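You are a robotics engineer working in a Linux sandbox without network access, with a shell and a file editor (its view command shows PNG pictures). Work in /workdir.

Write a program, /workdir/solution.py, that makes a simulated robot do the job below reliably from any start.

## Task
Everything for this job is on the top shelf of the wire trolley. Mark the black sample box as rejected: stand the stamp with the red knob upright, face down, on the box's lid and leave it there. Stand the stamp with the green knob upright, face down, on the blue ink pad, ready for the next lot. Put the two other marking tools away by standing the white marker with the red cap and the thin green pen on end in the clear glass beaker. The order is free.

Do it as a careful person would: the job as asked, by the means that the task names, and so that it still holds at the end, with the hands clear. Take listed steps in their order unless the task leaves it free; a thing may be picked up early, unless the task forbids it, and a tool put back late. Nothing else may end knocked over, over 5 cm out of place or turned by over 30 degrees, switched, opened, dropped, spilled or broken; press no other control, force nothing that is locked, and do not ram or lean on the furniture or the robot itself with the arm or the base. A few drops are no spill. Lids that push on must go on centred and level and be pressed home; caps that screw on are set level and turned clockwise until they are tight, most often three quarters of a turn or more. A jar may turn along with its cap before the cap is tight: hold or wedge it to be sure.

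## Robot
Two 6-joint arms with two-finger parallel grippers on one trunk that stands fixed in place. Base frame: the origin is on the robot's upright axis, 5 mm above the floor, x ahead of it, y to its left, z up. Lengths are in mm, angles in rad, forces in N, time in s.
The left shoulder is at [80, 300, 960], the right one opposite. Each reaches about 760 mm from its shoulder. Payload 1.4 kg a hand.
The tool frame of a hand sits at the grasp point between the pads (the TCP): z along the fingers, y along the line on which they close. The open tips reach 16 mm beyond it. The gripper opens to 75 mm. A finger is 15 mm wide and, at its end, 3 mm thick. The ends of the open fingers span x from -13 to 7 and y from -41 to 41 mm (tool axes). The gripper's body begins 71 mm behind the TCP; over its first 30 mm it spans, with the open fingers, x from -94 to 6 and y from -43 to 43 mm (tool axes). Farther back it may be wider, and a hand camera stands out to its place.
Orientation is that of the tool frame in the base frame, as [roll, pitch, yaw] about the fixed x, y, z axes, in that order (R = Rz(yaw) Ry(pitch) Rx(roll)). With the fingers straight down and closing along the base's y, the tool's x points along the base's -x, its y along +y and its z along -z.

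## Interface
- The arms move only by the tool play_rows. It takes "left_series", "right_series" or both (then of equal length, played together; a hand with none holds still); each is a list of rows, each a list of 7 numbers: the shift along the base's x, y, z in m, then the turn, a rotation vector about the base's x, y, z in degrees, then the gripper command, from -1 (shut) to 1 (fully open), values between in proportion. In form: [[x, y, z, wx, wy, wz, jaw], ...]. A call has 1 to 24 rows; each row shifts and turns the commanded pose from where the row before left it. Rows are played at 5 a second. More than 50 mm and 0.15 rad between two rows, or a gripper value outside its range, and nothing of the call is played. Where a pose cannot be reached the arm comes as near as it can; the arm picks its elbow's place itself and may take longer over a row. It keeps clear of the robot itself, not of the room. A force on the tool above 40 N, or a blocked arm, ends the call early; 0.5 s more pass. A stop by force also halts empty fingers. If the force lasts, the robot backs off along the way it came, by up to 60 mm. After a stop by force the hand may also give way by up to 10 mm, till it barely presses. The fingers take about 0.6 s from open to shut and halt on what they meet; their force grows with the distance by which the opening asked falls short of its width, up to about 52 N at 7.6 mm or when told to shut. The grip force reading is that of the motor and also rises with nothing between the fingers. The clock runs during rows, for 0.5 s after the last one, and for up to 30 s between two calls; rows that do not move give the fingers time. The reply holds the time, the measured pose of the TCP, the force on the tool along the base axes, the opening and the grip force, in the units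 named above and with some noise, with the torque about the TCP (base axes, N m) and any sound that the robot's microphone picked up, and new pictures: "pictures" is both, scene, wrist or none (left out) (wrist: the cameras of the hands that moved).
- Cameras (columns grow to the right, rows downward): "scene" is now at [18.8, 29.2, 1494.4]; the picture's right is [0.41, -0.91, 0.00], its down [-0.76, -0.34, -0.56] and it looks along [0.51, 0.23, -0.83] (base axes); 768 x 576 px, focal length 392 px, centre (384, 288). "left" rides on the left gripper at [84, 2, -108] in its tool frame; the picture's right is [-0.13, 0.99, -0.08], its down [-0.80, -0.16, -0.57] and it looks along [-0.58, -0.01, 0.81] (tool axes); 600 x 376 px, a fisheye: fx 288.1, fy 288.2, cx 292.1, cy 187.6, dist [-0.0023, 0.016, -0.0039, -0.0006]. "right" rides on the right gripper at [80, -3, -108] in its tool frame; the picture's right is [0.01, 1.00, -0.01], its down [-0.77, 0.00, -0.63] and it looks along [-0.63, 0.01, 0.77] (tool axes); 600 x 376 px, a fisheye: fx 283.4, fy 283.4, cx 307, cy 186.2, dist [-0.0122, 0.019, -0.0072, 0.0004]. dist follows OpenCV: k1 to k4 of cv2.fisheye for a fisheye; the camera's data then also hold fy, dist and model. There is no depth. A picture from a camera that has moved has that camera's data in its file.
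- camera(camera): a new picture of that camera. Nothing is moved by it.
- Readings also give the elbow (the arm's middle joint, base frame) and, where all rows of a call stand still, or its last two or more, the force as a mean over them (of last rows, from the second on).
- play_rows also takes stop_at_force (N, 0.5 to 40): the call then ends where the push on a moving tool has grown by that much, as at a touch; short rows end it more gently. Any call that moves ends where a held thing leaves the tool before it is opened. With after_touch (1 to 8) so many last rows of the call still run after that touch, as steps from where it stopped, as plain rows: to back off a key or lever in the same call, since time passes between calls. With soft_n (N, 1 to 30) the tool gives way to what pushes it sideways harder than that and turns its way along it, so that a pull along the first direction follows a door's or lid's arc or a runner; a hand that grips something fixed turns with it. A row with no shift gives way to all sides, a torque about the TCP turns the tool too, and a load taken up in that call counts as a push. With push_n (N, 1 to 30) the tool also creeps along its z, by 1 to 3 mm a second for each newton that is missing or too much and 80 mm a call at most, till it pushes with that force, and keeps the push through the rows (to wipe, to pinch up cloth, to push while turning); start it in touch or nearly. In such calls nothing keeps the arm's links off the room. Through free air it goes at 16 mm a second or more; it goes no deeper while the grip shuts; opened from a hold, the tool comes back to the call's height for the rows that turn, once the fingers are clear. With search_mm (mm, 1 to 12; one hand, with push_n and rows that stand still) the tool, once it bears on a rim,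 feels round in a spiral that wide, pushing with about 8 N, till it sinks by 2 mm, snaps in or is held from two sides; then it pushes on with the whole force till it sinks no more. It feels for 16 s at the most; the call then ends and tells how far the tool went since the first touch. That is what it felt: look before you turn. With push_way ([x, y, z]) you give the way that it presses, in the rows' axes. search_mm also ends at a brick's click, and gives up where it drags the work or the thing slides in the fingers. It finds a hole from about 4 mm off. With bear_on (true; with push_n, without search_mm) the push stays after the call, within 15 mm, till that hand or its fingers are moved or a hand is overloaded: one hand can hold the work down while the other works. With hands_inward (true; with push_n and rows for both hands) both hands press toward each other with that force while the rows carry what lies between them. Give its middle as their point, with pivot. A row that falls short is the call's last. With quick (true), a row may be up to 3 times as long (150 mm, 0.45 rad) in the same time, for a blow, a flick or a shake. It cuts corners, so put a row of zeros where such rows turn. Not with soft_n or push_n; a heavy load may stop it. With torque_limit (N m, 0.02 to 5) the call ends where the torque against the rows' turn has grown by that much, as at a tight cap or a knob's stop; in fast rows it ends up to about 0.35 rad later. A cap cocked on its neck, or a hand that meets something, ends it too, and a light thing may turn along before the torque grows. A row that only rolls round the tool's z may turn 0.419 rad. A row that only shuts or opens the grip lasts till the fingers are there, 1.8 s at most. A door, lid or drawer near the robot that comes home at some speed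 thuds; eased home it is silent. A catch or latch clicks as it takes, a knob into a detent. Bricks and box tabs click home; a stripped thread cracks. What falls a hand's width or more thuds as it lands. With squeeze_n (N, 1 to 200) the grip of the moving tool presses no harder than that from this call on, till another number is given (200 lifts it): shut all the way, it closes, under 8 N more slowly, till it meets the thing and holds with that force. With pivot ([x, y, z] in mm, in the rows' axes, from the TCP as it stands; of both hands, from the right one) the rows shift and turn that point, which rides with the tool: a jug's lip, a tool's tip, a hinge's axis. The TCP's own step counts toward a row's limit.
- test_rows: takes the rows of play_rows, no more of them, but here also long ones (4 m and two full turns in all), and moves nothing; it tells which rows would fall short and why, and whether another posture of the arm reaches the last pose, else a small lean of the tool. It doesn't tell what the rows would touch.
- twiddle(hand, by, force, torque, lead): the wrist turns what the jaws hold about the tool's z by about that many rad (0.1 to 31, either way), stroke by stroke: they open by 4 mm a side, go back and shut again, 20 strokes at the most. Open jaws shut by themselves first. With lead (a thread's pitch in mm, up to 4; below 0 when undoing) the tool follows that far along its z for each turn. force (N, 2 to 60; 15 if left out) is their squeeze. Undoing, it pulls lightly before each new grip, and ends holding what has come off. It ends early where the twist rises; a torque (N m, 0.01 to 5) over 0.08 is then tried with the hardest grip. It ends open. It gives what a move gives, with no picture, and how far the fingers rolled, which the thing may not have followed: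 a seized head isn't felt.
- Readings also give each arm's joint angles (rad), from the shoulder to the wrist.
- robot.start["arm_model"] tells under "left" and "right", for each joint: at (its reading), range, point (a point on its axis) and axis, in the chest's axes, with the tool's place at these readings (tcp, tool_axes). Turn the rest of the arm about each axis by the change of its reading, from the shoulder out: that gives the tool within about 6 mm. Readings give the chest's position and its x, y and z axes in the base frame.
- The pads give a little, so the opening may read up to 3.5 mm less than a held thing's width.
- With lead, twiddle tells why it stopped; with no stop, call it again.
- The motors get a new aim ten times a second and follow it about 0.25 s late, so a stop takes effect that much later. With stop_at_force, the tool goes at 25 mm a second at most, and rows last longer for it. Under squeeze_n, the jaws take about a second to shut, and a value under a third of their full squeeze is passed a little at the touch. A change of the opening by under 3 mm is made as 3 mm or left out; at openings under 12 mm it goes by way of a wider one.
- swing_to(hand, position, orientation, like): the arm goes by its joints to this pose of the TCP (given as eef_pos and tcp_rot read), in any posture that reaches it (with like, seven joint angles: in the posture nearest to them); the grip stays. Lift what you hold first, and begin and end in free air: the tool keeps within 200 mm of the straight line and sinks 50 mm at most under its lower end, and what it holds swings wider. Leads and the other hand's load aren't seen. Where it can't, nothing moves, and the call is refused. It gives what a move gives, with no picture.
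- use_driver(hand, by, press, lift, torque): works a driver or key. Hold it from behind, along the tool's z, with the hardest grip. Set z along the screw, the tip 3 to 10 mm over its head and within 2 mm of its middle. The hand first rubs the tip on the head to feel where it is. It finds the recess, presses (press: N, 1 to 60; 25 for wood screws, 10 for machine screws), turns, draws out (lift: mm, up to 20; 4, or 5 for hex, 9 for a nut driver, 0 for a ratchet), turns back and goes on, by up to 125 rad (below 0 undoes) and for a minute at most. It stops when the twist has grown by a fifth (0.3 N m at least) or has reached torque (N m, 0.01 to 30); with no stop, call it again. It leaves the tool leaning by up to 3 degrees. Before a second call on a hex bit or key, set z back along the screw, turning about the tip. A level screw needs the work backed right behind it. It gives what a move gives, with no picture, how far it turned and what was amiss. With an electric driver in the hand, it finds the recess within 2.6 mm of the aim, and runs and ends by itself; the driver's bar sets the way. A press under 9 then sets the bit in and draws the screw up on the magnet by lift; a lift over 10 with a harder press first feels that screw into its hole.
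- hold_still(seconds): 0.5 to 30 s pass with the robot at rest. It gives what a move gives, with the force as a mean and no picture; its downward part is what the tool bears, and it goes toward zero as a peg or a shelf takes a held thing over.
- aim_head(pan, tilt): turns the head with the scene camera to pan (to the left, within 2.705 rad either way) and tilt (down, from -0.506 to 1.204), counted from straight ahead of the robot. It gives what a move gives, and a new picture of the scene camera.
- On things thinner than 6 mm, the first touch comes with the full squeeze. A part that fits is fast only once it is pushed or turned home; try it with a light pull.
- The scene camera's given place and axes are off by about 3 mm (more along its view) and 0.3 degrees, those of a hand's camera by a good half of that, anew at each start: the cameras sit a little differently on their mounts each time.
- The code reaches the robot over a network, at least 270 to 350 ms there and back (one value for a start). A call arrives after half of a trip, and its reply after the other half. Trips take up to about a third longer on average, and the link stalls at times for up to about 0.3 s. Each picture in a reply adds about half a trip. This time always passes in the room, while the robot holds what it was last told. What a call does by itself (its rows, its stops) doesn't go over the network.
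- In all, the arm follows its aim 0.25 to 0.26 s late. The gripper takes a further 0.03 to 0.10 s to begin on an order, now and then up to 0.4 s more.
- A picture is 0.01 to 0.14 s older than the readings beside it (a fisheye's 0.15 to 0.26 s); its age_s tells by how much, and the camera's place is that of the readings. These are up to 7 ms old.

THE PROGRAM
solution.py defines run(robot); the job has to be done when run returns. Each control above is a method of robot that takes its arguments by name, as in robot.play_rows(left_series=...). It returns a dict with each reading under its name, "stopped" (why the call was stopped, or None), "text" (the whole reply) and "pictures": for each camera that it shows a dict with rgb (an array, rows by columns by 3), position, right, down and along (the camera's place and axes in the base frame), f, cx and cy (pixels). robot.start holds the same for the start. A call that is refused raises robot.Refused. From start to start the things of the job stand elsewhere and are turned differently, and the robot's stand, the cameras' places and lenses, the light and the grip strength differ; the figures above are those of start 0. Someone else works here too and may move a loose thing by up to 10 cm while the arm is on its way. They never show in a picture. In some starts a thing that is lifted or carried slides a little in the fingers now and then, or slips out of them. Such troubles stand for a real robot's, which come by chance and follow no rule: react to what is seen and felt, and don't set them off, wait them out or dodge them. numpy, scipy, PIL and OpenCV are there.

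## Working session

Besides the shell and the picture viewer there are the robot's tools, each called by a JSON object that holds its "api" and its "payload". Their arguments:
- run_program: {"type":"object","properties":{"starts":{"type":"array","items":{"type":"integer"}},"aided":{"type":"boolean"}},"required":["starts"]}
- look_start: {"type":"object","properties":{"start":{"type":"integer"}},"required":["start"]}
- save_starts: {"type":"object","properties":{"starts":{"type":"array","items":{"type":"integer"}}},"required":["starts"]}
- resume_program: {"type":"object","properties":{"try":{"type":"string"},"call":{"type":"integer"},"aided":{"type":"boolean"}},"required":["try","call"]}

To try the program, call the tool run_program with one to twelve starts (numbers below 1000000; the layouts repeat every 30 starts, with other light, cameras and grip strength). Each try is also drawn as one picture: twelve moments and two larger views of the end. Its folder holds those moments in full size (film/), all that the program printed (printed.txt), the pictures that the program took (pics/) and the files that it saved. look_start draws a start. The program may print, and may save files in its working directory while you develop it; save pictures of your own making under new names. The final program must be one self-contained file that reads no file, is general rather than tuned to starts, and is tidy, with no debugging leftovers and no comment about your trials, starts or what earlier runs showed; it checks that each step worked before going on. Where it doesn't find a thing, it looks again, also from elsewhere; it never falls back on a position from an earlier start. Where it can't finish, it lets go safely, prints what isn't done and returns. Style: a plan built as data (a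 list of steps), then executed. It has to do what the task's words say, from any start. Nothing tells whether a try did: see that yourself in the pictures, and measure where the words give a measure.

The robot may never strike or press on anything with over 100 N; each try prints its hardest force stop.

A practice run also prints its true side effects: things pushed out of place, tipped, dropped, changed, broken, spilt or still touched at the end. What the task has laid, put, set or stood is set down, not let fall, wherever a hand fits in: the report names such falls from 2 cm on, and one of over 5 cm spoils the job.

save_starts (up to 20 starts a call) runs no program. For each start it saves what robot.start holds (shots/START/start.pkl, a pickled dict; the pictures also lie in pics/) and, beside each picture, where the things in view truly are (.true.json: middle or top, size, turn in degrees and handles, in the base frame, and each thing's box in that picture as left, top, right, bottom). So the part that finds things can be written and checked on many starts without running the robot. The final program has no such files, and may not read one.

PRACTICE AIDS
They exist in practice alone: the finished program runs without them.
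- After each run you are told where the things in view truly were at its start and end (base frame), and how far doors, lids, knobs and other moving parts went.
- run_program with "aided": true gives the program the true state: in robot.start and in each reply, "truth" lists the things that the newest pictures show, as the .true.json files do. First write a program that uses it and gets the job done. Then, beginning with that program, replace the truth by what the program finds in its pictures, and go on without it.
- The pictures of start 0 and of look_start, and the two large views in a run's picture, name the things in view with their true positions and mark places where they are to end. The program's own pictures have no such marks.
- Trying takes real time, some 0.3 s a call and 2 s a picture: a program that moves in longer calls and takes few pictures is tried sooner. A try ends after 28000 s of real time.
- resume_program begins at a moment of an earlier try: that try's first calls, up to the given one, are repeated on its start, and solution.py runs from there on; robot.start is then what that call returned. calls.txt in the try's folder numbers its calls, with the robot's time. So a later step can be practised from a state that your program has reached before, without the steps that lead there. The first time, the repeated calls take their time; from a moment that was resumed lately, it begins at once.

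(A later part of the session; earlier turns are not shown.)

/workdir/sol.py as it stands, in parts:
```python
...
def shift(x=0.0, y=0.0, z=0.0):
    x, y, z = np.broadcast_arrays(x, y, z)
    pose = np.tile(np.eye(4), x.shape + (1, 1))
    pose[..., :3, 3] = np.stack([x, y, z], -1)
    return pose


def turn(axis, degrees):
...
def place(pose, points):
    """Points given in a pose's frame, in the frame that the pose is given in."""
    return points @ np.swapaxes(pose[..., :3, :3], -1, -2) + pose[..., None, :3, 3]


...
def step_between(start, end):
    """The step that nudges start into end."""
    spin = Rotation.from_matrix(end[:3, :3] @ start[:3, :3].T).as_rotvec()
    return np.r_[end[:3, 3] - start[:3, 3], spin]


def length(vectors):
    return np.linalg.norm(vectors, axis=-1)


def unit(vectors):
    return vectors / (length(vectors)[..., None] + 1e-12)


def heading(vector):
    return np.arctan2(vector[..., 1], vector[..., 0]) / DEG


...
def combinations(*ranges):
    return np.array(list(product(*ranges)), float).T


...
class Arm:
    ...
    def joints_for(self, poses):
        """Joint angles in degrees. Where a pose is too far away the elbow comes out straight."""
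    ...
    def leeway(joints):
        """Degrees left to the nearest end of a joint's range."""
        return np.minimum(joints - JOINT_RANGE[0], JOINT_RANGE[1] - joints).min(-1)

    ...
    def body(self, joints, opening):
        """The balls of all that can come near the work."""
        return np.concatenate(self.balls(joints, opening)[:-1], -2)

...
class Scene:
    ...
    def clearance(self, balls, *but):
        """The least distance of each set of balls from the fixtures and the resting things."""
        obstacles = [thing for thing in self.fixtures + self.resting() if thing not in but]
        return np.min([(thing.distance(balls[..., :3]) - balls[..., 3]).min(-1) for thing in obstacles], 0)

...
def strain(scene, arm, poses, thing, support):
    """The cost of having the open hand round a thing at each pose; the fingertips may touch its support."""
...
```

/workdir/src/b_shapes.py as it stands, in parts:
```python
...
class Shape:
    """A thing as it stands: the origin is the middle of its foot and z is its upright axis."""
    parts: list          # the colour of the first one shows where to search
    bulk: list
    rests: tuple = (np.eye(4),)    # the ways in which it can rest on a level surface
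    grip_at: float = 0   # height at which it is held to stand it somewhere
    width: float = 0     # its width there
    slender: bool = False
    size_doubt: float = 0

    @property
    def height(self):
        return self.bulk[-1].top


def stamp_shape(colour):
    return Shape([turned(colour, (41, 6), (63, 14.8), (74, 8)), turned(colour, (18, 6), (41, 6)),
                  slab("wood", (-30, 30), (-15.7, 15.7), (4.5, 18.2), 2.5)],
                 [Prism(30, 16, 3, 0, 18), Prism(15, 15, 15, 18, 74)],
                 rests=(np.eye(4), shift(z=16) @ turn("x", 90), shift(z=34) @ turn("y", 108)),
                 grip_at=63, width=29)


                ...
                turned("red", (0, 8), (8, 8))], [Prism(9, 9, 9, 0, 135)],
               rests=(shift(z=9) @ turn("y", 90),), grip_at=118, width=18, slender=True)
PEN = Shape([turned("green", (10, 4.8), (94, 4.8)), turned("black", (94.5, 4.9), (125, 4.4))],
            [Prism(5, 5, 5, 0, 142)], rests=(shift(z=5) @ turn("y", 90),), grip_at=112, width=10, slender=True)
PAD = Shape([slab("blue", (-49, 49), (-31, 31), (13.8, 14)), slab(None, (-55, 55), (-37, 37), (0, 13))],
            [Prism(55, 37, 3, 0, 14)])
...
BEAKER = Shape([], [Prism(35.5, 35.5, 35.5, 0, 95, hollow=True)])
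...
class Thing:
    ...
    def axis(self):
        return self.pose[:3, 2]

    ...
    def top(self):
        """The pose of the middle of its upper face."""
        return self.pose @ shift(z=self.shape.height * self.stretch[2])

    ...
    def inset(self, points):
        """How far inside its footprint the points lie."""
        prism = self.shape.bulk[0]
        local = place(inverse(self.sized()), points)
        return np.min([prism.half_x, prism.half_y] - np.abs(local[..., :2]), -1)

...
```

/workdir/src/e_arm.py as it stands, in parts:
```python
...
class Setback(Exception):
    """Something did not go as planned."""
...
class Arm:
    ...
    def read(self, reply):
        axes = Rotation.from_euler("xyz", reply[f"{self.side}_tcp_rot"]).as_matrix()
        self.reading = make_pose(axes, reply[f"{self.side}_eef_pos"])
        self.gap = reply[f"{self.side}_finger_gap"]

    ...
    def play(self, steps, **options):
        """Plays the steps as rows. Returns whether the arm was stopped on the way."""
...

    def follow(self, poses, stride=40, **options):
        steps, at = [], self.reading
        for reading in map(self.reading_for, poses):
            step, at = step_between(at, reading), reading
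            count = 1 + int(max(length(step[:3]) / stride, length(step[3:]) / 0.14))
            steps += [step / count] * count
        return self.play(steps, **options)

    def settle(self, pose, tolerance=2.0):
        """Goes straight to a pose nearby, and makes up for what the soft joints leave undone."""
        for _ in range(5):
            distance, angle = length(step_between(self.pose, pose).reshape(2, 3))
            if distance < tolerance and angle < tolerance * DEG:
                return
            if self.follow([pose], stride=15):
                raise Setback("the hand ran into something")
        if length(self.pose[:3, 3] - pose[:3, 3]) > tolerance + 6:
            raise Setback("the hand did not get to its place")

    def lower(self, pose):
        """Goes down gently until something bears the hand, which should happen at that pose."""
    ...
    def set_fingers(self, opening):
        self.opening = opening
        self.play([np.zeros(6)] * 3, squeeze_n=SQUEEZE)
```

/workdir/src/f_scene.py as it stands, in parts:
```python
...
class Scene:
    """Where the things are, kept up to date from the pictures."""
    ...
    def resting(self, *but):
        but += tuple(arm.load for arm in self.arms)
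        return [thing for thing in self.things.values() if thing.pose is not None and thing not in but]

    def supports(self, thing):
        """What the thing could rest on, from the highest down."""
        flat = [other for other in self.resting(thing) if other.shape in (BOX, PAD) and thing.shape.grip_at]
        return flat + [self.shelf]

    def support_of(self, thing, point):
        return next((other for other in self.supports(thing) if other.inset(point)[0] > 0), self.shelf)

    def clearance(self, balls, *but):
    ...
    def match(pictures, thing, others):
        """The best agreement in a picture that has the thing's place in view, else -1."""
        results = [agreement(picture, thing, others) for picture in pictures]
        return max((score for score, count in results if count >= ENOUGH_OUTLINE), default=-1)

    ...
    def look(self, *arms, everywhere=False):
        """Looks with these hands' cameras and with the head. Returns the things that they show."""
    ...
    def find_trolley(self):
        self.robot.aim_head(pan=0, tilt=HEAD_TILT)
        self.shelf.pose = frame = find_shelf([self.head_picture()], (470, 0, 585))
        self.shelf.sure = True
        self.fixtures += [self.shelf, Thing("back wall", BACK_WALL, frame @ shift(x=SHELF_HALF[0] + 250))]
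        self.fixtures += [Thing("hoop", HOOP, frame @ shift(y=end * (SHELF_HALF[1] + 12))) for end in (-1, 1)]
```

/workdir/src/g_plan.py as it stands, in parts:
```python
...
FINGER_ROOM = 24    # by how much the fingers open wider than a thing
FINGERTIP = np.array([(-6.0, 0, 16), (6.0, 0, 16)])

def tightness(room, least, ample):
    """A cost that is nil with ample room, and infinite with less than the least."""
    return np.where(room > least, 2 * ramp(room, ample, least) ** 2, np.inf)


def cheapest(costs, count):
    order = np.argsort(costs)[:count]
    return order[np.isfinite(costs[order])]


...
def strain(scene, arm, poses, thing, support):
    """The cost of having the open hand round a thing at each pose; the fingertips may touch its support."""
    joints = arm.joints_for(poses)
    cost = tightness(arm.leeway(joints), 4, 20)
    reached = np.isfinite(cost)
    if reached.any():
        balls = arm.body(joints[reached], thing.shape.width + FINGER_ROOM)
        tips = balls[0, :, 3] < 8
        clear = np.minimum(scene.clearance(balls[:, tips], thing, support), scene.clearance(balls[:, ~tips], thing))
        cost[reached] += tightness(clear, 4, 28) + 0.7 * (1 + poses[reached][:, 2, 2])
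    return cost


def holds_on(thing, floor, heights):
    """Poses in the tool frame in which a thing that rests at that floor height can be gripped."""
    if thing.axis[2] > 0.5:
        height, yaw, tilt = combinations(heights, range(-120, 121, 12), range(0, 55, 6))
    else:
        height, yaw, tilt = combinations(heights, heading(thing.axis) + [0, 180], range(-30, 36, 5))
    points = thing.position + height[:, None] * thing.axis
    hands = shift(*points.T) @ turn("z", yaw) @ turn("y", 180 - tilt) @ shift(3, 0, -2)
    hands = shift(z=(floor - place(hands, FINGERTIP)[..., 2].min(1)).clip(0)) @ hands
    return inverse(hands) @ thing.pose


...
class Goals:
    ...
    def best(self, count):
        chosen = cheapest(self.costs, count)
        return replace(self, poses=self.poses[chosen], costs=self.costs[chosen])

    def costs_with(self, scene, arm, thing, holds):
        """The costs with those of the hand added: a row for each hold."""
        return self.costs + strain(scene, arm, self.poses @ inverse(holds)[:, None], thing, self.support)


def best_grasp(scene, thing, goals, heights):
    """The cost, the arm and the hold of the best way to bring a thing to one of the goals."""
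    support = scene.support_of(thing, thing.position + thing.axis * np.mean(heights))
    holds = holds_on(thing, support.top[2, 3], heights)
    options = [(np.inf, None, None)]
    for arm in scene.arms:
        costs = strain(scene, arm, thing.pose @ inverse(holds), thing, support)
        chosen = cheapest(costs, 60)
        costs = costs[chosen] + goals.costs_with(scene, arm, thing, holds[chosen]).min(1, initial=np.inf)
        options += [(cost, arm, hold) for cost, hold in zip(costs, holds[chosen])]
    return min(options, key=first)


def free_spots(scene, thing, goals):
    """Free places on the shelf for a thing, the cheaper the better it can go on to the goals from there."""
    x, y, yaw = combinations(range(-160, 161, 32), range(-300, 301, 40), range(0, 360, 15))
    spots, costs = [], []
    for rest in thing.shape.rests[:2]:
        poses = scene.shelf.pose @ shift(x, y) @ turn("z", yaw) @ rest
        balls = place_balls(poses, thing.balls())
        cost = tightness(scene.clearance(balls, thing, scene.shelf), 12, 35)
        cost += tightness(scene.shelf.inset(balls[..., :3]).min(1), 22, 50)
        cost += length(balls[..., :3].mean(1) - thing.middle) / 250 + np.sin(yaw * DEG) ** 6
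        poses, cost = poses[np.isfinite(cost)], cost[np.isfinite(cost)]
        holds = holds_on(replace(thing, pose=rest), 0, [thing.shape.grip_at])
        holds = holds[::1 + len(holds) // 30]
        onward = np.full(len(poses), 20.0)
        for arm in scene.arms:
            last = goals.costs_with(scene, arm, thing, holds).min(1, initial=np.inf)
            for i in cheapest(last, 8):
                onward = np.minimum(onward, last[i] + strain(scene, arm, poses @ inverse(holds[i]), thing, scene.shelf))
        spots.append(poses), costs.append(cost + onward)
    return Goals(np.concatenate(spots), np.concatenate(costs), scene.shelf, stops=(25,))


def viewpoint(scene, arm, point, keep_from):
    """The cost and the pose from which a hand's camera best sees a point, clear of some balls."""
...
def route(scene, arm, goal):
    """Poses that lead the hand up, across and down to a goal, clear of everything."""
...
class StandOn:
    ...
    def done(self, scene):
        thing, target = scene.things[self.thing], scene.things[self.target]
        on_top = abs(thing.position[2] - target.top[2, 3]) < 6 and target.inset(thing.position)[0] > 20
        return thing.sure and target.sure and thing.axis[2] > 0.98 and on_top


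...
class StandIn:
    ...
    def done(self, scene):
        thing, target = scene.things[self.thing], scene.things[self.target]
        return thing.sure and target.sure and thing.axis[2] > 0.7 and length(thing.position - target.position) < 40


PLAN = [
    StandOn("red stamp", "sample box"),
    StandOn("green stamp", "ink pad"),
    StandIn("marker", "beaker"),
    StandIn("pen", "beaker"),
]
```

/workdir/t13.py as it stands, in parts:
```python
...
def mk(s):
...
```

```bash
cd /workdir && cat > t14.py <<'E'
from t13 import *
for s in (19,4,28):
  sc=mk(s);red=sc.things['red stamp'];t=sc.things['green stamp']
  for ry in (None,0,40):
    if ry is not None: red.pose=sc.things['sample box'].top@shift(0,ry)
    yaw,tilt,roll=combinations(range(-120,121,4),range(0,75,2),(-20,-10,0,10,20))
    H=shift(*(t.position+63*UP))@turn('z',yaw)@turn('x',roll)@turn('y',180-tilt)@shift(3,0,-2)
    for a in sc.arms:
        c=strain(sc,a,H,t,sc.shelf);o=''
        for m in (0,10,20):
            i=np.where(abs(roll)<=m,c,np.inf).argmin();q=a.joints_for(H[i]);b=a.body(q,53)
            o+=' | %.1f y%d t%d r%d lee%.0f cl%.0f'%(c[i],yaw[i],tilt[i],roll[i],a.leeway(q),sc.clearance(b,t))
        print(s,ry,a.side[0],o)
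E
python3 t14.py
```

```text
19 None l  | 1.6 y-24 t42 r0 lee13 cl11 | 1.3 y-40 t40 r10 lee12 cl15 | 0.5 y-68 t38 r20 lee16 cl21
19 None r  | 1.4 y40 t62 r0 lee12 cl16 | 1.1 y40 t60 r-10 lee12 cl19 | 1.0 y44 t60 r-20 lee14 cl17
19 0 l  | 2.0 y-36 t42 r0 lee10 cl10 | 1.3 y-40 t40 r10 lee12 cl15 | 0.5 y-68 t38 r20 lee16 cl21
19 0 r  | 1.4 y40 t62 r0 lee12 cl16 | 1.1 y40 t60 r-10 lee12 cl19 | 1.0 y44 t60 r-20 lee14 cl17
19 40 l  | 2.0 y-12 t44 r0 lee16 cl6 | 1.3 y-4 t40 r-10 lee12 cl15 | 0.5 y-68 t38 r20 lee16 cl21
19 40 r  | 1.4 y40 t62 r0 lee12 cl16 | 1.1 y40 t60 r-10 lee12 cl19 | 1.0 y44 t60 r-20 lee14 cl17
4 None l  | 0.1 y-16 t30 r0 lee20 cl44 | 0.1 y-52 t28 r10 lee21 cl43 | 0.0 y-112 t0 r20 lee21 cl35
4 None r  | inf y-120 t0 r-20 lee-34 cl49 | inf y-120 t0 r-20 lee-34 cl49 | inf y-120 t0 r-20 lee-34 cl49
4 0 l  | 0.1 y-44 t34 r0 lee20 cl34 | 0.1 y-52 t28 r10 lee21 cl43 | 0.0 y-112 t0 r20 lee21 cl35
4 0 r  | inf y-120 t0 r-20 lee-34 cl49 | inf y-120 t0 r-20 lee-34 cl49 | inf y-120 t0 r-20 lee-34 cl49
4 40 l  | 0.1 y0 t32 r0 lee24 cl34 | 0.1 y4 t28 r-10 lee20 cl33 | 0.0 y-112 t0 r20 lee21 cl35
4 40 r  | inf y-120 t0 r-20 lee-34 cl49 | inf y-120 t0 r-20 lee-34 cl49 | inf y-120 t0 r-20 lee-34 cl49
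28 None l  | 0.1 y-36 t30 r0 lee20 cl35 | 0.1 y-64 t28 r10 lee22 cl31 | 0.0 y-120 t0 r20 lee22 cl30
28 None r  | 0.3 y48 t54 r0 lee20 cl28 | 0.3 y48 t50 r-10 lee18 cl28 | 0.3 y48 t50 r-10 lee18 cl28
28 0 l  | 0.1 y-40 t30 r0 lee19 cl29 | 0.1 y-64 t28 r10 lee22 cl31 | 0.0 y-120 t0 r20 lee22 cl30
28 0 r  | 0.3 y48 t54 r0 lee20 cl28 | 0.3 y48 t50 r-10 lee18 cl28 | 0.3 y68 t48 r-20 lee20 cl27
28 40 l  | 0.1 y0 t32 r0 lee22 cl31 | 0.1 y-64 t28 r10 lee22 cl31 | 0.0 y-120 t0 r20 lee22 cl30
28 40 r  | 0.3 y48 t54 r0 lee20 cl28 | 0.3 y48 t50 r-10 lee18 cl28 | 0.3 y68 t48 r-20 lee20 cl27
```

```bash
cd /workdir && df -h . | tail -1 && python3 - <<'E'
s=open('src/b_shapes.py').read()
s=s.replace("    grip_at: float = 0   # height at which it is held to stand it somewhere\n","    grips: tuple = ()    # heights at which it can be held, the highest first\n")
s=s.replace("grip_at=63","grips=(63,)").replace("grip_at=118","grips=(119, 110, 85, 67, 50)").replace("rests=(shift(z=5) @ turn(\"y\", 90),), grip_at=112, width=10, slender=True)","rests=(shift(z=5) @ turn(\"y\", 90),),\n            grips=(116, 90, 70, 50), width=10, slender=True)")
open('src/b_shapes.py','w').write(s)
s=open('src/f_scene.py').read()
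s=s.replace('thing.shape.grip_at','thing.shape.grips')
s=s.replace('''    def support_of(self, thing, point):
        return next((other for other in self.supports(thing) if other.inset(point)[0] > 0), self.shelf)
''','''    def support_of(self, thing):
        ends = np.array([thing.middle, thing.top[:3, 3]])
        return next((other for other in self.supports(thing) if other.inset(ends).mean() > 0), self.shelf)
''')
open('src/f_scene.py','w').write(s)
s=open('src/e_arm.py').read()
a=s.index('    def follow(');b=s.index('    def settle')
s=s[:a]+'''    def follow(self, poses, stride=36, **options):
        steps, at = [], self.reading
        for number, reading in enumerate(map(self.reading_for, poses), 1):
            step = step_between(at, reading)
            rows = max(length(step[:3]) / stride, length(step[3:]) / 0.14)
            if rows > 0.5 or number == len(poses):
                steps, at = steps + [step / int(rows + 1)] * int(rows + 1), reading
        return self.play(steps, **options)

'''+s[b:]
open('src/e_arm.py','w').write(s)
s=open('src/g_plan.py').read()
s=s.replace('''    cost = tightness(arm.leeway(joints), 4, 20)
''','''    cost = tightness(arm.leeway(joints), 4, 20) + np.sum((joints[..., 4:] / (120, 170)) ** 2, -1)
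    cost += 0.8 * (1 + poses[..., 2, 2]) + 8 * poses[..., 2, 1] ** 2
''').replace(" + 0.7 * (1 + poses[reached][:, 2, 2])","")
s=s.replace('''        height, yaw, tilt = combinations(heights, range(-120, 121, 12), range(0, 55, 6))''','''        height, yaw, cant, tilt = combinations(heights, range(-120, 121, 12), (-12, 0, 12), range(0, 65, 4))''')
s=s.replace('''        height, yaw, tilt = combinations(heights, heading(thing.axis) + [0, 180], range(-30, 36, 5))''','''        height, yaw, cant, tilt = combinations(heights, heading(thing.axis) + [0, 180], [0], range(-30, 36, 5))''')
s=s.replace('''turn("z", yaw) @ turn("y", 180 - tilt) @ shift(3, 0, -2)''','''turn("z", yaw) @ turn("x", cant) @ turn("y", 180 - tilt) @ shift(3, 0, -2)''')
a=s.index('def best_grasp');b=s.index('    options = [(np.inf')
s=s[:a]+'''def best_grasp(scene, thing, goals):
    """The cost, the arm and the hold of the best way to bring a thing to one of the goals."""
    support = scene.support_of(thing)
    holds = holds_on(thing, support.top[2, 3], thing.shape.grips)
    overhang = length((holds @ shift(z=thing.shape.height / 2))[:, :3, 3])
'''+s[b:]
s=s.replace("costs = strain(scene, arm, thing.pose @ inverse(holds), thing, support)\n        chosen = cheapest(costs, 60)","costs = strain(scene, arm, thing.pose @ inverse(holds), thing, support) + overhang / 150\n        chosen = cheapest(costs, 100)")
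s=s.replace("[thing.shape.grip_at])\n        holds = holds[::1 + len(holds) // 30]\n        onward = np.full(len(poses), 20.0)","thing.shape.grips[:1])\n        holds = holds[::1 + len(holds) // 70]\n        onward = np.full(len(poses), OUT_OF_REACH)")
s=s.replace("costs.append(cost + onward)","costs.append(cost + onward + DETOUR)").replace("scene.shelf, stops=(25,))","scene.shelf, stops=(25,)).best(200)")
s=s.replace("FINGERTIP = ","DETOUR, OUT_OF_REACH = 1.5, 30.0    # costs of setting a thing down on the way, and of no way on from there\nFINGERTIP = ")
open('src/g_plan.py','w').write(s)
E
cat > src/h_job.py <<'E'

# ---------------------------------------------------------------- doing the job

ATTEMPTS = 10


class Impasse(Setback):
    """Trying again would not help."""


class Job:
    def __init__(self, robot):
        self.scene = Scene(robot)
        self.stand_back()
        self.scene.find_trolley()

    def travel(self, arm, goal):
        if length(step_between(arm.pose, goal) * np.repeat([1, 200], 3)) > 25:
            if arm.follow(route(self.scene, arm, goal)) or length(arm.pose[:3, 3] - goal[:3, 3]) > 45:
                raise Setback("the arm was held up on its way")

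    def stand_back(self):
        for arm in sorted(self.scene.arms, key=lambda arm: -arm.pose[2, 3]):
            if not arm.load:
                self.travel(arm, arm.parking)

    def inspect(self, point):
        """Looks at a point from close by, with a free hand."""
        scene, views = self.scene, []
        for arm in scene.arms:
            if not arm.load:
                other = scene.other(arm)
                taken = other.body(other.joints_for(other.pose if other.load else other.parking), other.gap)
                views.append((*viewpoint(scene, arm, point, taken), arm))
        cost, pose, arm = min(views, key=first)
        if np.isfinite(cost):
            if not scene.other(arm).load:
                self.travel(scene.other(arm), scene.other(arm).parking)
            self.travel(arm, pose)
            scene.look(arm, everywhere=True)

    def find(self, *needed):
        """Looks for what is missing: from the head with the arms out of the way, then from close by."""
        scene = self.scene
        if not all(thing.sure for thing in [*needed, *scene.resting()]):
            self.stand_back()
            scene.look(everywhere=True)
        tour = list(place(scene.shelf.pose, combinations((100, -100), (0, 240, -240), [30]).T))
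        for thing in needed:
            for point in tour if thing.pose is None else [thing.top[:3, 3], *tour]:
                if not thing.sure:
                    self.inspect(point)
            if not thing.sure:
                raise Impasse(f"the {thing.name} is nowhere to be seen")

    def watch(self, *arms):
        """Looks, and objects if something near the first hand is no longer where it was."""
        before = {thing: thing.middle for thing in self.scene.resting() if thing.sure}
        seen = self.scene.look(*arms)
        for thing, middle in before.items():
            near = length((middle - arms[0].pose[:3, 3])[:2]) < 180
            if length(thing.middle - middle) > 12 + 40 * (0.5 < thing.axis[2] < 0.99) or near and not thing.sure:
                raise Setback(f"the {thing.name} is no longer where it was")
        return seen

    def approach(self, arms, aim, landmark, stops):
        """Brings the first hand down by stages over the pose that aim() gives, looking at each stage."""
        arm, seen = arms[0], []
        if not arm.flaws.any():
            stops = (140, *stops)
        self.travel(arm, shift(z=stops[0]) @ aim())
        for rise in stops:
            arm.settle(shift(z=rise) @ aim(), tolerance=5)
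            seen += self.watch(*arms)
            arm.settle(shift(z=rise) @ aim(), tolerance=2 if rise == stops[-1] else 4)
        if landmark and landmark not in seen:
            landmark.sure = False
            raise Setback(f"the {landmark.name} is out of sight")

    def destinations(self, step):
        goals = step.goals(self.scene)
        return goals, free_spots(self.scene, self.scene.things[step.thing], goals)

    def pick_up(self, thing, destinations):
        scene = self.scene
        cost, arm, hold = min((best_grasp(scene, thing, goals) for goals in destinations), key=first)
        if cost >= OUT_OF_REACH:
            raise Impasse(f"no hand can bring the {thing.name} to its place")
        self.travel(scene.other(arm), scene.other(arm).parking)
        arm.set_fingers(thing.shape.width + FINGER_ROOM)

        def aim():
            return thing.pose @ inverse(hold)

        if thing.axis[2] > 0.5:
            self.approach([arm], aim, thing, (55, 0))
        else:
            self.approach([arm], aim, thing, (65, 22))
            arm.lower(aim())
        arm.set_fingers(0)
        if abs(arm.gap - thing.shape.width + 1) > 5:
            arm.set_fingers(thing.shape.width + FINGER_ROOM)
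            thing.sure = False
            raise Setback(f"the fingers missed the {thing.name}")
        arm.load, arm.hold = thing, inverse(arm.pose) @ thing.pose
        arm.follow([shift(z=25) @ arm.pose], stride=10)
        scene.look(arm)
        return arm

    def set_down(self, arm, destinations):
        scene, thing = self.scene, arm.load
        options = [(cost, goals, pose) for goals in destinations
                   for cost, pose in zip(goals.costs_with(scene, arm, thing, arm.hold[None])[0], goals.poses)]
        cost, goals, pose = min(options, key=first)
        if np.isinf(cost):
            raise Impasse(f"there is no place for the {thing.name}")
        anchor = goals.landmark or goals.support
        offset = inverse(anchor.top) @ pose

        def aim():
            return anchor.top @ offset @ inverse(arm.hold)

        arms = [arm]
        if anchor.shape is BEAKER:
            arms += self.post_watcher(arm, anchor, [arm.pose, aim(), shift(z=goals.stops[0] + 30) @ aim()])
        self.approach(arms, aim, goals.landmark, goals.stops)
        arm.lower(aim())
        self.let_go(arm)
        scene.look(*arms)

    def post_watcher(self, arm, thing, poses):
        """Brings the other hand to where it sees a thing that this hand, at these poses, can't."""
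        watcher = self.scene.other(arm)
        taken = np.concatenate(arm.body(arm.joints_for(np.array(poses)), arm.gap))
        cost, pose = viewpoint(self.scene, watcher, thing.top[:3, 3], taken)
        if np.isinf(cost):
            return []
        self.travel(watcher, pose)
        self.watch(watcher)
        return [watcher]

    def let_go(self, arm):
        thing, arm.load = arm.load, None
        thing.pose, thing.sure = arm.pose @ arm.hold, False
        arm.set_fingers(thing.shape.width + FINGER_ROOM)
        arm.follow([shift(*55 * unit(UP - arm.pose[:3, 2])) @ arm.pose], stride=12)

    def carry_out(self, step):
        """Works on a step until the cameras show it done. Returns whether they do."""
        scene = self.scene
        thing, target = scene.things[step.thing], scene.things[step.target]
        for attempt in range(ATTEMPTS + 1):
            try:
                holder = next((arm for arm in scene.arms if arm.load is thing), None)
                self.find(*([target] if holder else [target, thing]))
                if not holder and step.done(scene):
                    return True
                if attempt < ATTEMPTS:
                    holder = holder or self.pick_up(thing, self.destinations(step))
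                    self.set_down(holder, self.destinations(step))
            except Setback as setback:
                print(f"While trying to {step}: {setback}.")
                if isinstance(setback, Impasse):
                    break
        return False


def run(robot):
    job = Job(robot)
    for _ in range(2):
        undone = [step for step in PLAN if not job.carry_out(step)]
        job.stand_back()
        job.scene.look()
        if all(step.done(job.scene) for step in PLAN):
            return
    for step in undone:
        print(f"Not done: {step}.")
E
cat > src/z_dev.py <<'E'

# DEV ONLY
import pickle as _pk, time as _tm, traceback as _tb
_LOG=[];_EV=[];_SNAP=[]
def _ev(*a): _EV.append('%3d '%(len(_LOG)-1)+' '.join(str(x) for x in a))
class _Rec:
    def __init__(s,r): s.r=r;s.start=r.start;s.Refused=r.Refused;s._add('start',{},r.start)
    def _add(s,n,k,r):
        r=dict(r);r['pictures']={h:{a:b for a,b in c.items() if a!='rgb'} for h,c in (r.get('pictures') or {}).items()};_LOG.append((n,k,r))
    def __getattr__(s,n):
        def f(**k):
            r=getattr(s.r,n)(**k);s._add(n,k,r)
            odd=[x for x in r if 'reach' in x or 'sound' in x or 'heard' in x]
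            if odd or (r['stopped'] and 'stop_at_force' not in k): _ev('ODD',r['stopped'],[(x,r[x]) for x in odd])
            return r
        return f
def _desc(P): return '%s y%d t%d'%(P[:3,3].round(),heading(-P[:3,0]+P[:3,2]*.5),np.arctan2(-P[2,0],-P[2,2])/DEG)
def _wrap(cls,name,after):
    old=getattr(cls,name)
    def new(self,*a,**k):
        pre=after(self,a,k,None,None)
        r=old(self,*a,**k);after(self,a,k,pre,(r,));return r
    setattr(cls,name,new)
def _st(s): return '%s %s'%(s[:3].round(1),(s[3:]/DEG).round(1))
def _a(self,a,k,pre,r):
    if r is None: return a[0].pose,a[0].hold
    _ev(' fix',a[0].side[0],_st(step_between(pre[0],a[0].pose)),*(['hold',_st(step_between(inverse(pre[1]),inverse(a[0].hold)))] if a[0].load else []));_PICS.append((len(_LOG)-1,a[0].side,r[0]))
_wrap(Scene,'hand_picture',_a)
_PICS=[]
_wrap(Scene,'head_picture',lambda s,a,k,p,r:r and _PICS.append((len(_LOG)-1,'scene',r[0])))
_wrap(Scene,'sight_load',lambda s,a,k,p,r:_ev(' sight',_st(step_between(p,a[0].pose))) if r else a[0].pose)
def _a(self,a,k,pre,r):
    if r is None: _PICS.clear();return
    ps=[p[2] for p in _PICS]
    def sc(t): return '/'.join('-' if m<0 else '%d'%(100*m) for m in (self.match([p],t,self.resting()) for p in ps)) if t.shape.parts and t in self.resting() else ''
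    _ev('look',' '.join(n[:3]+('+' if t in r[0] else '.' if t.sure else '?')+sc(t) for n,t in self.things.items()),'rim',_RIM[-len(ps):])
    for i,h,p in _PICS: _SNAP.append((i,h,p.pose,p.screens,{n:(t.pose,t.stretch,t.sure) for n,t in self.things.items()}))
_wrap(Scene,'look',_a)
_RIM=[];_fr=find_rim
def find_rim(p,c,*a):
    r=_fr(p,c,*a);_RIM.append('%d@%d'%(100*r[0],length(r[1]-c)));return r
for _n in('settle','lower'):
    _wrap(Arm,_n,lambda s,a,k,p,r,n=_n:(len(_LOG)>p and _ev(' '+n,len(_LOG)-p,_st(step_between(a[0],s.pose)))) if r else len(_LOG))
_wrap(Arm,'set_fingers',lambda s,a,k,p,r:r and _ev(' fingers',s.side[0],a[0],s.gap))
_wrap(Job,'travel',lambda s,a,k,p,r:(len(_LOG)>p and _ev('travel',a[0].side[0],_desc(a[1]))) if r else len(_LOG))
for _n in('carry_out','pick_up','set_down','inspect'):
    _wrap(Job,_n,lambda s,a,k,p,r,n=_n:r or _ev(n.upper(),a[0] if n in('carry_out','inspect') else ''))
_print=print
def print(*a): _ev('PRINT',*a);_print(str(a[0]).split(': ')[-1] if 'While' in str(a[0]) else a[0])
_run=run
def run(robot):
    t=_tm.process_time();_LOG.clear();_EV.clear();_SNAP.clear()
    try: _run(_Rec(robot))
    except Exception: _ev(_tb.format_exc());raise
    finally:
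        _ev('END cpu %.0f'%(_tm.process_time()-t),'t',[r['t'] for n,k,r in _LOG if 't' in r][-1])
        _pk.dump((_LOG,_SNAP),open('log2.pkl','wb'));open('ev.txt','w').write('\n'.join(_EV)+'\n')
E
cat > build.sh <<'E'
#!/bin/sh
# build.sh [dev]
cd /workdir; cat src/[a-y]_*.py > solution.py; [ "$1" = dev ] && cat src/z_dev.py >> solution.py; python3 -c "import solution" && wc -l solution.py
E
chmod +x build.sh; ./build.sh dev
```

```text
/dev/vda        252G  1.8G   80G   3% /
1359 solution.py
```

{"api": "run_program", "payload": {"starts": [0], "aided": true}}

```text
start 0: the program ran to its end; ended at 624 s after 336 calls; force stops 0; side effects: none; picture: runs/007_start0/film.png
truly, at the start (base frame, mm): reject stamp middle [565.0, 140.0, 631.0], turned -2.0 degrees; sample box middle [431.0, 305.0, 608.0], turned -2.0 degrees; pass stamp middle [578.0, 270.0, 617.0], turned -2.0 degrees; ink pad middle [565.0, 140.0, 587.0], turned -2.0 degrees; marker pen middle [394.0, 137.0, 589.0], turned -2.0 degrees; lab beaker middle [549.0, 1.0, 627.0], turned -2.0 degrees; pen middle [432.0, 13.0, 585.0], turned -2.0 degrees; filled resin mould middle [608.0, 367.0, 593.0], turned -2.0 degrees
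truly, at the end (base frame, mm): reject stamp middle [433.0, 304.0, 674.0], turned 18.0 degrees; sample box middle [431.0, 305.0, 608.0], turned -2.0 degrees; pass stamp middle [568.0, 139.0, 631.0], turned -3.0 degrees; ink pad middle [565.0, 140.0, 587.0], turned -2.0 degrees; marker pen middle [546.0, -17.0, 650.0], turned -6.0 degrees; lab beaker middle [533.0, -22.0, 627.0], turned -17.0 degrees; pen middle [532.0, -12.0, 646.0], turned 57.0 degrees
truly, parts that move: bake oven door turns from 0 (shut) to 100 (open) degrees: 0 at the start, 0 to 0 on the way, 0 at the end; bake oven door latch turns from 0 (shut) to 90 (open) degrees: 0 at the start, 0 to 0 on the way, 0 at the end
the green stamp is no longer where it was.
the pen is no longer where it was.
the green stamp is no longer where it was.
the marker is nowhere to be seen.
the hand did not touch down where it should.
the hand did not touch down where it should.
the hand did not get to its place.
the arm was held up on its way.
no hand can bring the pen to its place.
no hand can bring the pen to its place.
Not done: stand the pen in the beaker.
```

```bash
cd /workdir; cat runs/007_start0/ev.txt | sed 's/  */ /g; s/\[ /[/g' | cut -c1-150 | head -150
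```

```text
 1 travel r [290. -370. 970.] y0 t0
 2 travel l [290. 370. 970.] y0 t0
 4 CARRY_OUT stand the red stamp on the sample box
 5 look sam+92 ink+88 red+89 gre+80 bea+ mar+90 pen+94 res? rim ['10@103']
 5 PICK_UP 
 6 fingers l 53 52.9
 7 travel l [566. 149. 799.] y-12 t16
 8 settle 1 [-0.7 -1.1 -0.2] [-0.1 -0.1 -0.3]
 9 fix l [-3.7 16.3 1.8] [-1.6 2.3 0.9]
 10 look sam+-/92 ink+84/87 red+81/88 gre+72/75 bea+ mar+-/90 pen+-/94 res+64/43 rim ['7@2', '15@1']
 11 settle 1 [-0.7 0.2 1.2] [-0.4 0.4 0.4]
 12 settle 1 [3.4 -1.8 1.3] [-0.2 -0.2 0.1]
 13 fix l [1.6 3.8 -4.4] [-0.5 0.6 -0.3]
 14 look sam+-/95 ink+95/81 red+82/90 gre+50/72 bea+ mar+-/90 pen+88/91 res+91/- rim ['1@1', '16@2']
 16 settle 2 [0.4 0.3 0.1] [0.1 -0.3 0.1]
 19 settle 3 [-1.4 0.5 -2.6] [0.1 0.4 0.1]
 20 fix l [0.9 -0.5 -0.7] [0.1 -0.1 -0.1]
 21 look sam+-/95 ink+96/82 red+85/93 gre+61/72 bea+ mar+-/90 pen+-/91 res+92/- rim ['0@109', '16@0']
 24 settle 3 [1.6 -0. 1.2] [-0.1 -0.5 -0. ]
 25 fingers l 0 29.0
 27 fix l [-0.7 -0.5 -0.9] [0. 0.4 -0.2] hold [1.2 0.3 -2.6] [-0.1 0.9 -0.9]
 28 look sam+-/95 ink+93/88 red. gre+59/72 bea+ mar+-/90 pen+-/91 res+92/- rim ['9@9', '16@0']
 28 SET_DOWN 
 29 travel l [433. 314. 743.] y3 t15
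 30 settle 1 [-2.1 -0.4 -1.9] [-0.2 -0.1 0.1]
 31 fix l [2.7 -6.1 2. ] [0.1 -0.1 -0.1] hold [3.4 -1. -2.2] [0.2 2.3 0.2]
 32 look sam+91/83 ink+96/95 red. gre+62/79 bea+ mar+90/92 pen+94/93 res+91/- rim ['5@0', '14@0']
 33 settle 1 [-2.5 1. -0.8] [0.1 0.4 0.2]
 34 settle 1 [-1.5 0.1 -0.1] [0. 0.5 -0.2]
 35 fix l [-0.2 0.4 0.1] [0.2 -0. 0.3] hold [3.2 -0.8 -2.7] [0.6 3.1 0.1]
 36 look sam+92/79 ink+95/95 red. gre+-/76 bea+ mar+88/91 pen+93/92 res.-/- rim ['10@0', '16@0']
 38 settle 2 [0.3 -0.2 -0.4] [-0.2 0.2 0.1]
 41 lower 3 [0.6 0.2 9.9] [-0.1 0.2 -0. ]
 42 fingers l 53 52.9
 44 fix l [-0.7 0.7 -0.1] [-0. 0.2 0.2]
 45 look sam+89/83 ink+96/95 red+69/60 gre+73/80 bea+ mar+89/92 pen+96/91 res+92/- rim ['9@1', '15@0']
 45 CARRY_OUT stand the green stamp on the ink pad
 45 PICK_UP 
 46 fingers l 53 52.9
 47 travel l [577. 278. 700.] y11 t16
 48 settle 1 [-2. -0.9 -1.4] [0.1 0.2 0.1]
 49 fix l [-0.8 2.9 -3. ] [-0.5 0.1 -0.3]
 50 look sam+-/82 ink+96/96 red+-/62 gre+75/73 bea+ mar+-/91 pen+-/92 res+93/72 rim ['-1@118', '14@1']
 51 settle 1 [1. 0.6 0.5] [-0.2 -0.1 0.4]
 52 settle 1 [-0.5 -0.8 0.8] [-0. 0.3 -0. ]
 53 fix l [0.3 -0.9 0. ] [0.1 -0.1 0.2]
 54 look sam+-/81 ink+94/95 red+-/63 gre+77/75 bea+ mar+-/91 pen+-/91 res+95/73 rim ['-7@108', '16@0']
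 55 fingers l 0 29.0
 57 fix l [0.1 -0.3 -1.7] [0.1 0.1 0.1] hold [0.7 -2.1 0. ] [0.8 0.2 0.8]
 58 look sam+-/81 ink+96/95 red+-/67 gre. bea+ mar+-/91 pen+-/93 res+92/78 rim ['-6@117', '15@1']
 58 SET_DOWN 
 59 travel l [567. 149. 705.] y12 t16
 60 fix l [0.2 0.9 1.5] [0.1 0.4 0.2] hold [0.6 -0.1 0.4] [0. -0.1 0. ]
 61 look sam+87/81 ink+95/89 red+-/71 gre. bea+ mar+-/91 pen+-/91 res+95/- rim ['15@5', '13@0']
 63 settle 2 [1.4 -0.7 0.7] [0. -0.4 0.2]
 64 fix l [1. -0.8 1.7] [-0. 0.1 0.1] hold [0.7 -0.1 0.3] [-0. 0.6 -0.4]
 65 look sam+-/84 ink+96/83 red+-/71 gre. bea+ mar+-/92 pen+-/91 res+95/- rim ['10@5', '14@4']
 70 settle 5 [2.1 -0.7 1.6] [-0.3 -0.8 -0.2]
 73 lower 3 [1.7 -0.5 11.7] [-0.3 -0.8 -0.3]
 74 fingers l 53 52.9
 76 fix l [0.4 0.4 -0.2] [-0.1 0. 0. ]
 77 look sam+88/65 ink+94/80 red+-/68 gre+70/90 bea+ mar+-/91 pen+-/92 res+95/- rim ['5@2', '15@10']
 77 CARRY_OUT stand the marker in the beaker
 77 PICK_UP 
 78 fingers l 42 41.9
 79 travel l [444. 144. 662.] y-1 t0
 80 settle 1 [-1.7 0.3 -1.9] [0. 0.4 -0.3]
 81 fix l [0.3 0. -1. ] [0.6 -0.7 0.1]
 82 look sam+86/90 ink+93/- red+73/66 gre+71/- bea+ mar+82/90 pen+91/93 res+95/- rim ['2@68', '15@8']
 83 settle 1 [-1.5 -0.3 1. ] [0.4 0.1 0. ]
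 84 fix l [0. -1.4 -0.4] [0.1 0. -0.1]
 85 look sam+77/87 ink+81/- red+56/- gre+63/- bea+ mar+82/90 pen+92/91 res+95/- rim ['3@119', '15@1']
 86 settle 1 [-0.9 -0.5 0.2] [-0.3 0.4 -0.1]
 87 lower 1 [-1.1 -0.8 2.4] [-0.2 0.8 -0.2]
 88 fingers l 0 19.3
 90 fix l [0.4 -1. -1.6] [-0. -0.1 -0.1] hold [1.2 0.2 0.7] [-0.2 -2. 0.2]
 91 look sam+79/83 ink.-/- red+52/- gre.-/- bea+ mar. pen+93/89 res+94/- rim ['0@97', '17@0']
 91 SET_DOWN 
 92 travel r [548. -188. 973.] y59 t29
 93 fix r [-0.1 -8.2 -9.7] [1.2 4. -1.3]
 94 sight [2.9 0.2 -1. ] [0.1 0. 0.2]
 94 look sam+-/84 ink+88/- red.-/- gre+67/- bea+ mar. pen+-/89 res?0/- rim ['15@5', '16@0']
 95 travel l [556. 3. 826.] y9 t83
 96 settle 1 [2. 0.7 1.3] [-0.1 -0.6 0.2]
 97 fix l [-0.6 -0.4 -0.2] [0. 0.1 0.1] hold [0. 0. 0.] [0. 0. 0.]
 98 fix r [3.8 -1.1 -3.2] [0.4 0.5 0.1]
 99 sight [6. -1.2 -10.4] [1. -0.8 -0.1]
 99 look sam.-/-/- ink+-/85/- red.-/-/- gre+-/57/- bea+ mar. pen+-/-/78 res?-/-/- rim ['-14@168', '17@1', '0@123']
102 settle 3 [-0.8 -0.7 1.7] [0.1 -0. -0.2]
104 settle 2 [-0.9 -0.4 -0. ] [0.1 -0.1 -0. ]
105 fix l [0.5 0.7 0. ] [-0. 0. 0.2] hold [0. 0. 0.] [0. 0. 0.]
106 fix r [1. 0.7 -0.2] [-0.1 0.1 0.1]
107 sight [-0.5 2.4 -3.5] [1.1 -0.3 -0.1]
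107 look sam.-/-/- ink+-/89/- red.-/-/- gre?-/21/- bea+ mar. pen+-/-/74 res+-/39/66 rim ['-7@45', '12@0', '0@126']
107 PRINT While trying to stand the marker in the beaker: the green stamp is no longer where it was.
108 travel r [290. -370. 970.] y0 t0
109 look sam.- ink.- red.- gre?- bea. mar. pen+77 res+75 rim ['0@119']
109 SET_DOWN 
110 travel r [548. -194. 973.] y59 t29
111 fix r [3.8 5.9 4.2] [-1.1 0.2 0.4]
112 sight [1.1 1.3 1.4] [0.2 0. -0. ]
112 look sam.-/- ink+88/- red.-/- gre?-/- bea+ mar. pen+-/78 res+74/65 rim ['18@2', '1@124']
113 travel l [558. 5. 826.] y9 t83
114 fix l [0.4 -0.3 0. ] [0. -0.1 -0. ] hold [-1.7 0.4 -1.4] [-0.4 3.4 -0.1]
115 fix r [1.1 -0.3 -1.1] [0.2 0.1 -0.1]
116 sight [-2.3 -3.4 0.6] [0.2 2.1 0. ]
116 look sam.-/-/- ink+-/89/- red.-/-/- gre?-/56/- bea+ mar. pen+-/-/82 res.-/-/- rim ['-14@166', '15@0', '0@127']
119 settle 3 [-0.3 1.5 -2. ] [0.1 0.3 0. ]
121 settle 2 [-1.1 0.4 -0.7] [-0.3 -0.2 -0.1]
122 fix l [0.2 0.1 0.3] [-0. -0. 0.1] hold [0. 0. 0.] [0. 0. 0.]
123 fix r [0.8 1.6 1. ] [-0.3 0.1 0.1]
124 sight [-0.8 -1.1 1.1] [-0. 0.6 -0. ]
124 look sam.-/-/- ink+-/93/- red.-/-/- gre?-/0/- bea+ mar. pen+-/-/73 res+-/76/53 rim ['-7@13', '17@0', '3@129']
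125 settle 1 [0.2 -1.4 0.6] [-0. 0.1 -0.1]
126 fix l [0.1 -0.2 0.3] [-0. -0. -0.] hold [0. 0. 0.] [0. 0. 0.]
127 fix r [-2.4 1.7 -1. ] [-0.1 -0.4 0. ]
128 sight [0. 0. 0.] [0. 0. 0.]
128 look sam+-/78/81 ink.-/-/- red+-/77/- gre+25/81/- bea+ mar. pen?-/-/41 res+-/79/63 rim ['8@8', '23@0', '1@126']
128 PRINT While trying to stand the marker in the beaker: the pen is no longer where it was.
129 travel r [290. -370. 970.] y0 t0
130 look sam+80 ink.- red.- gre.- bea. mar. pen?46 res+67 rim ['0@282']
130 SET_DOWN 
131 travel r [562. -153. 935.] y59 t29
132 fix r [-0.7 1.1 0.8] [-0.3 -0.2 0.1]
133 sight [0. 0. 0.] [0. 0. 0.]
133 look sam+80/76 ink.-/- red+93/- gre+76/- bea+ mar. pen?-/43 res+84/65 rim ['19@8', '2@135']
134 travel l [556. 6. 825.] y0 t80
135 settle 1 [-0.2 -0.3 0.9] [0.1 -0.5 -0.1]
136 fix l [0.2 0.1 -0.2] [0. 0. 0.1] hold [-1.3 0.2 -0.9] [0.6 1.7 -0.2]
137 fix r [0. -0.4 0.9] [-0.1 0. -0. ]
138 sight [-4. -0.4 -0.4] [0.1 0.9 -0. ]
138 look sam.-/-/- ink+-/82/- red.-/-/- gre?-/45/- bea+ mar. pen+-/-/92 res.-/-/- rim ['-14@162', '19@0', '0@104']
138 PRINT While trying to stand the marker in the beaker: the green stamp is no longer where it was.
139 travel r [290. -370. 970.] y0 t0
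140 look sam.- ink.- red.- gre?- bea. mar. pen+92 res.- rim ['2@109']
140 SET_DOWN 
141 travel r [517. -204. 970.] y20 t20
142 fix r [0.9 0.5 -0.1] [0.1 0.2 -0.2]
143 sight [0.9 0.1 -0.6] [0.2 0.1 -0. ]
143 look sam.-/- ink+86/- red.-/- gre?42/- bea+ mar. pen+-/91 res.-/- rim ['19@1', '2@104']
144 travel l [548. 6. 824.] y8 t84
145 settle 1 [0.8 0.3 1.3] [-0.1 -0.2 0.1]
146 fix l [-0. -0.4 -0. ] [0.1 0. 0.1] hold [-1. -0. -0.4] [0.2 0.1 -0.1]
147 fix r [0.1 0.5 0.1] [-0. 0.1 -0.1]
148 sight [1.3 1.3 0.6] [0.1 -0.2 -0. ]
148 look sam.-/-/- ink+-/91/- red.-/-/- gre?-/27/- bea+ mar. pen+-/-/87 res.-/-/- rim ['-14@164', '20@0', '2@131']
149 settle 1 [0.9 -0.5 0.3] [0. -0.1 0.1]
150 settle 1 [-1.4 0.2 -0.7] [0.6 0.4 0.1]
151 fix l [0.1 0.1 0.4] [0. -0. 0.1] hold [-0.5 -0. -0.2] [0.3 0.5 0. ]
152 fix r [0. 0. 0.] [0. -0. -0.]
```

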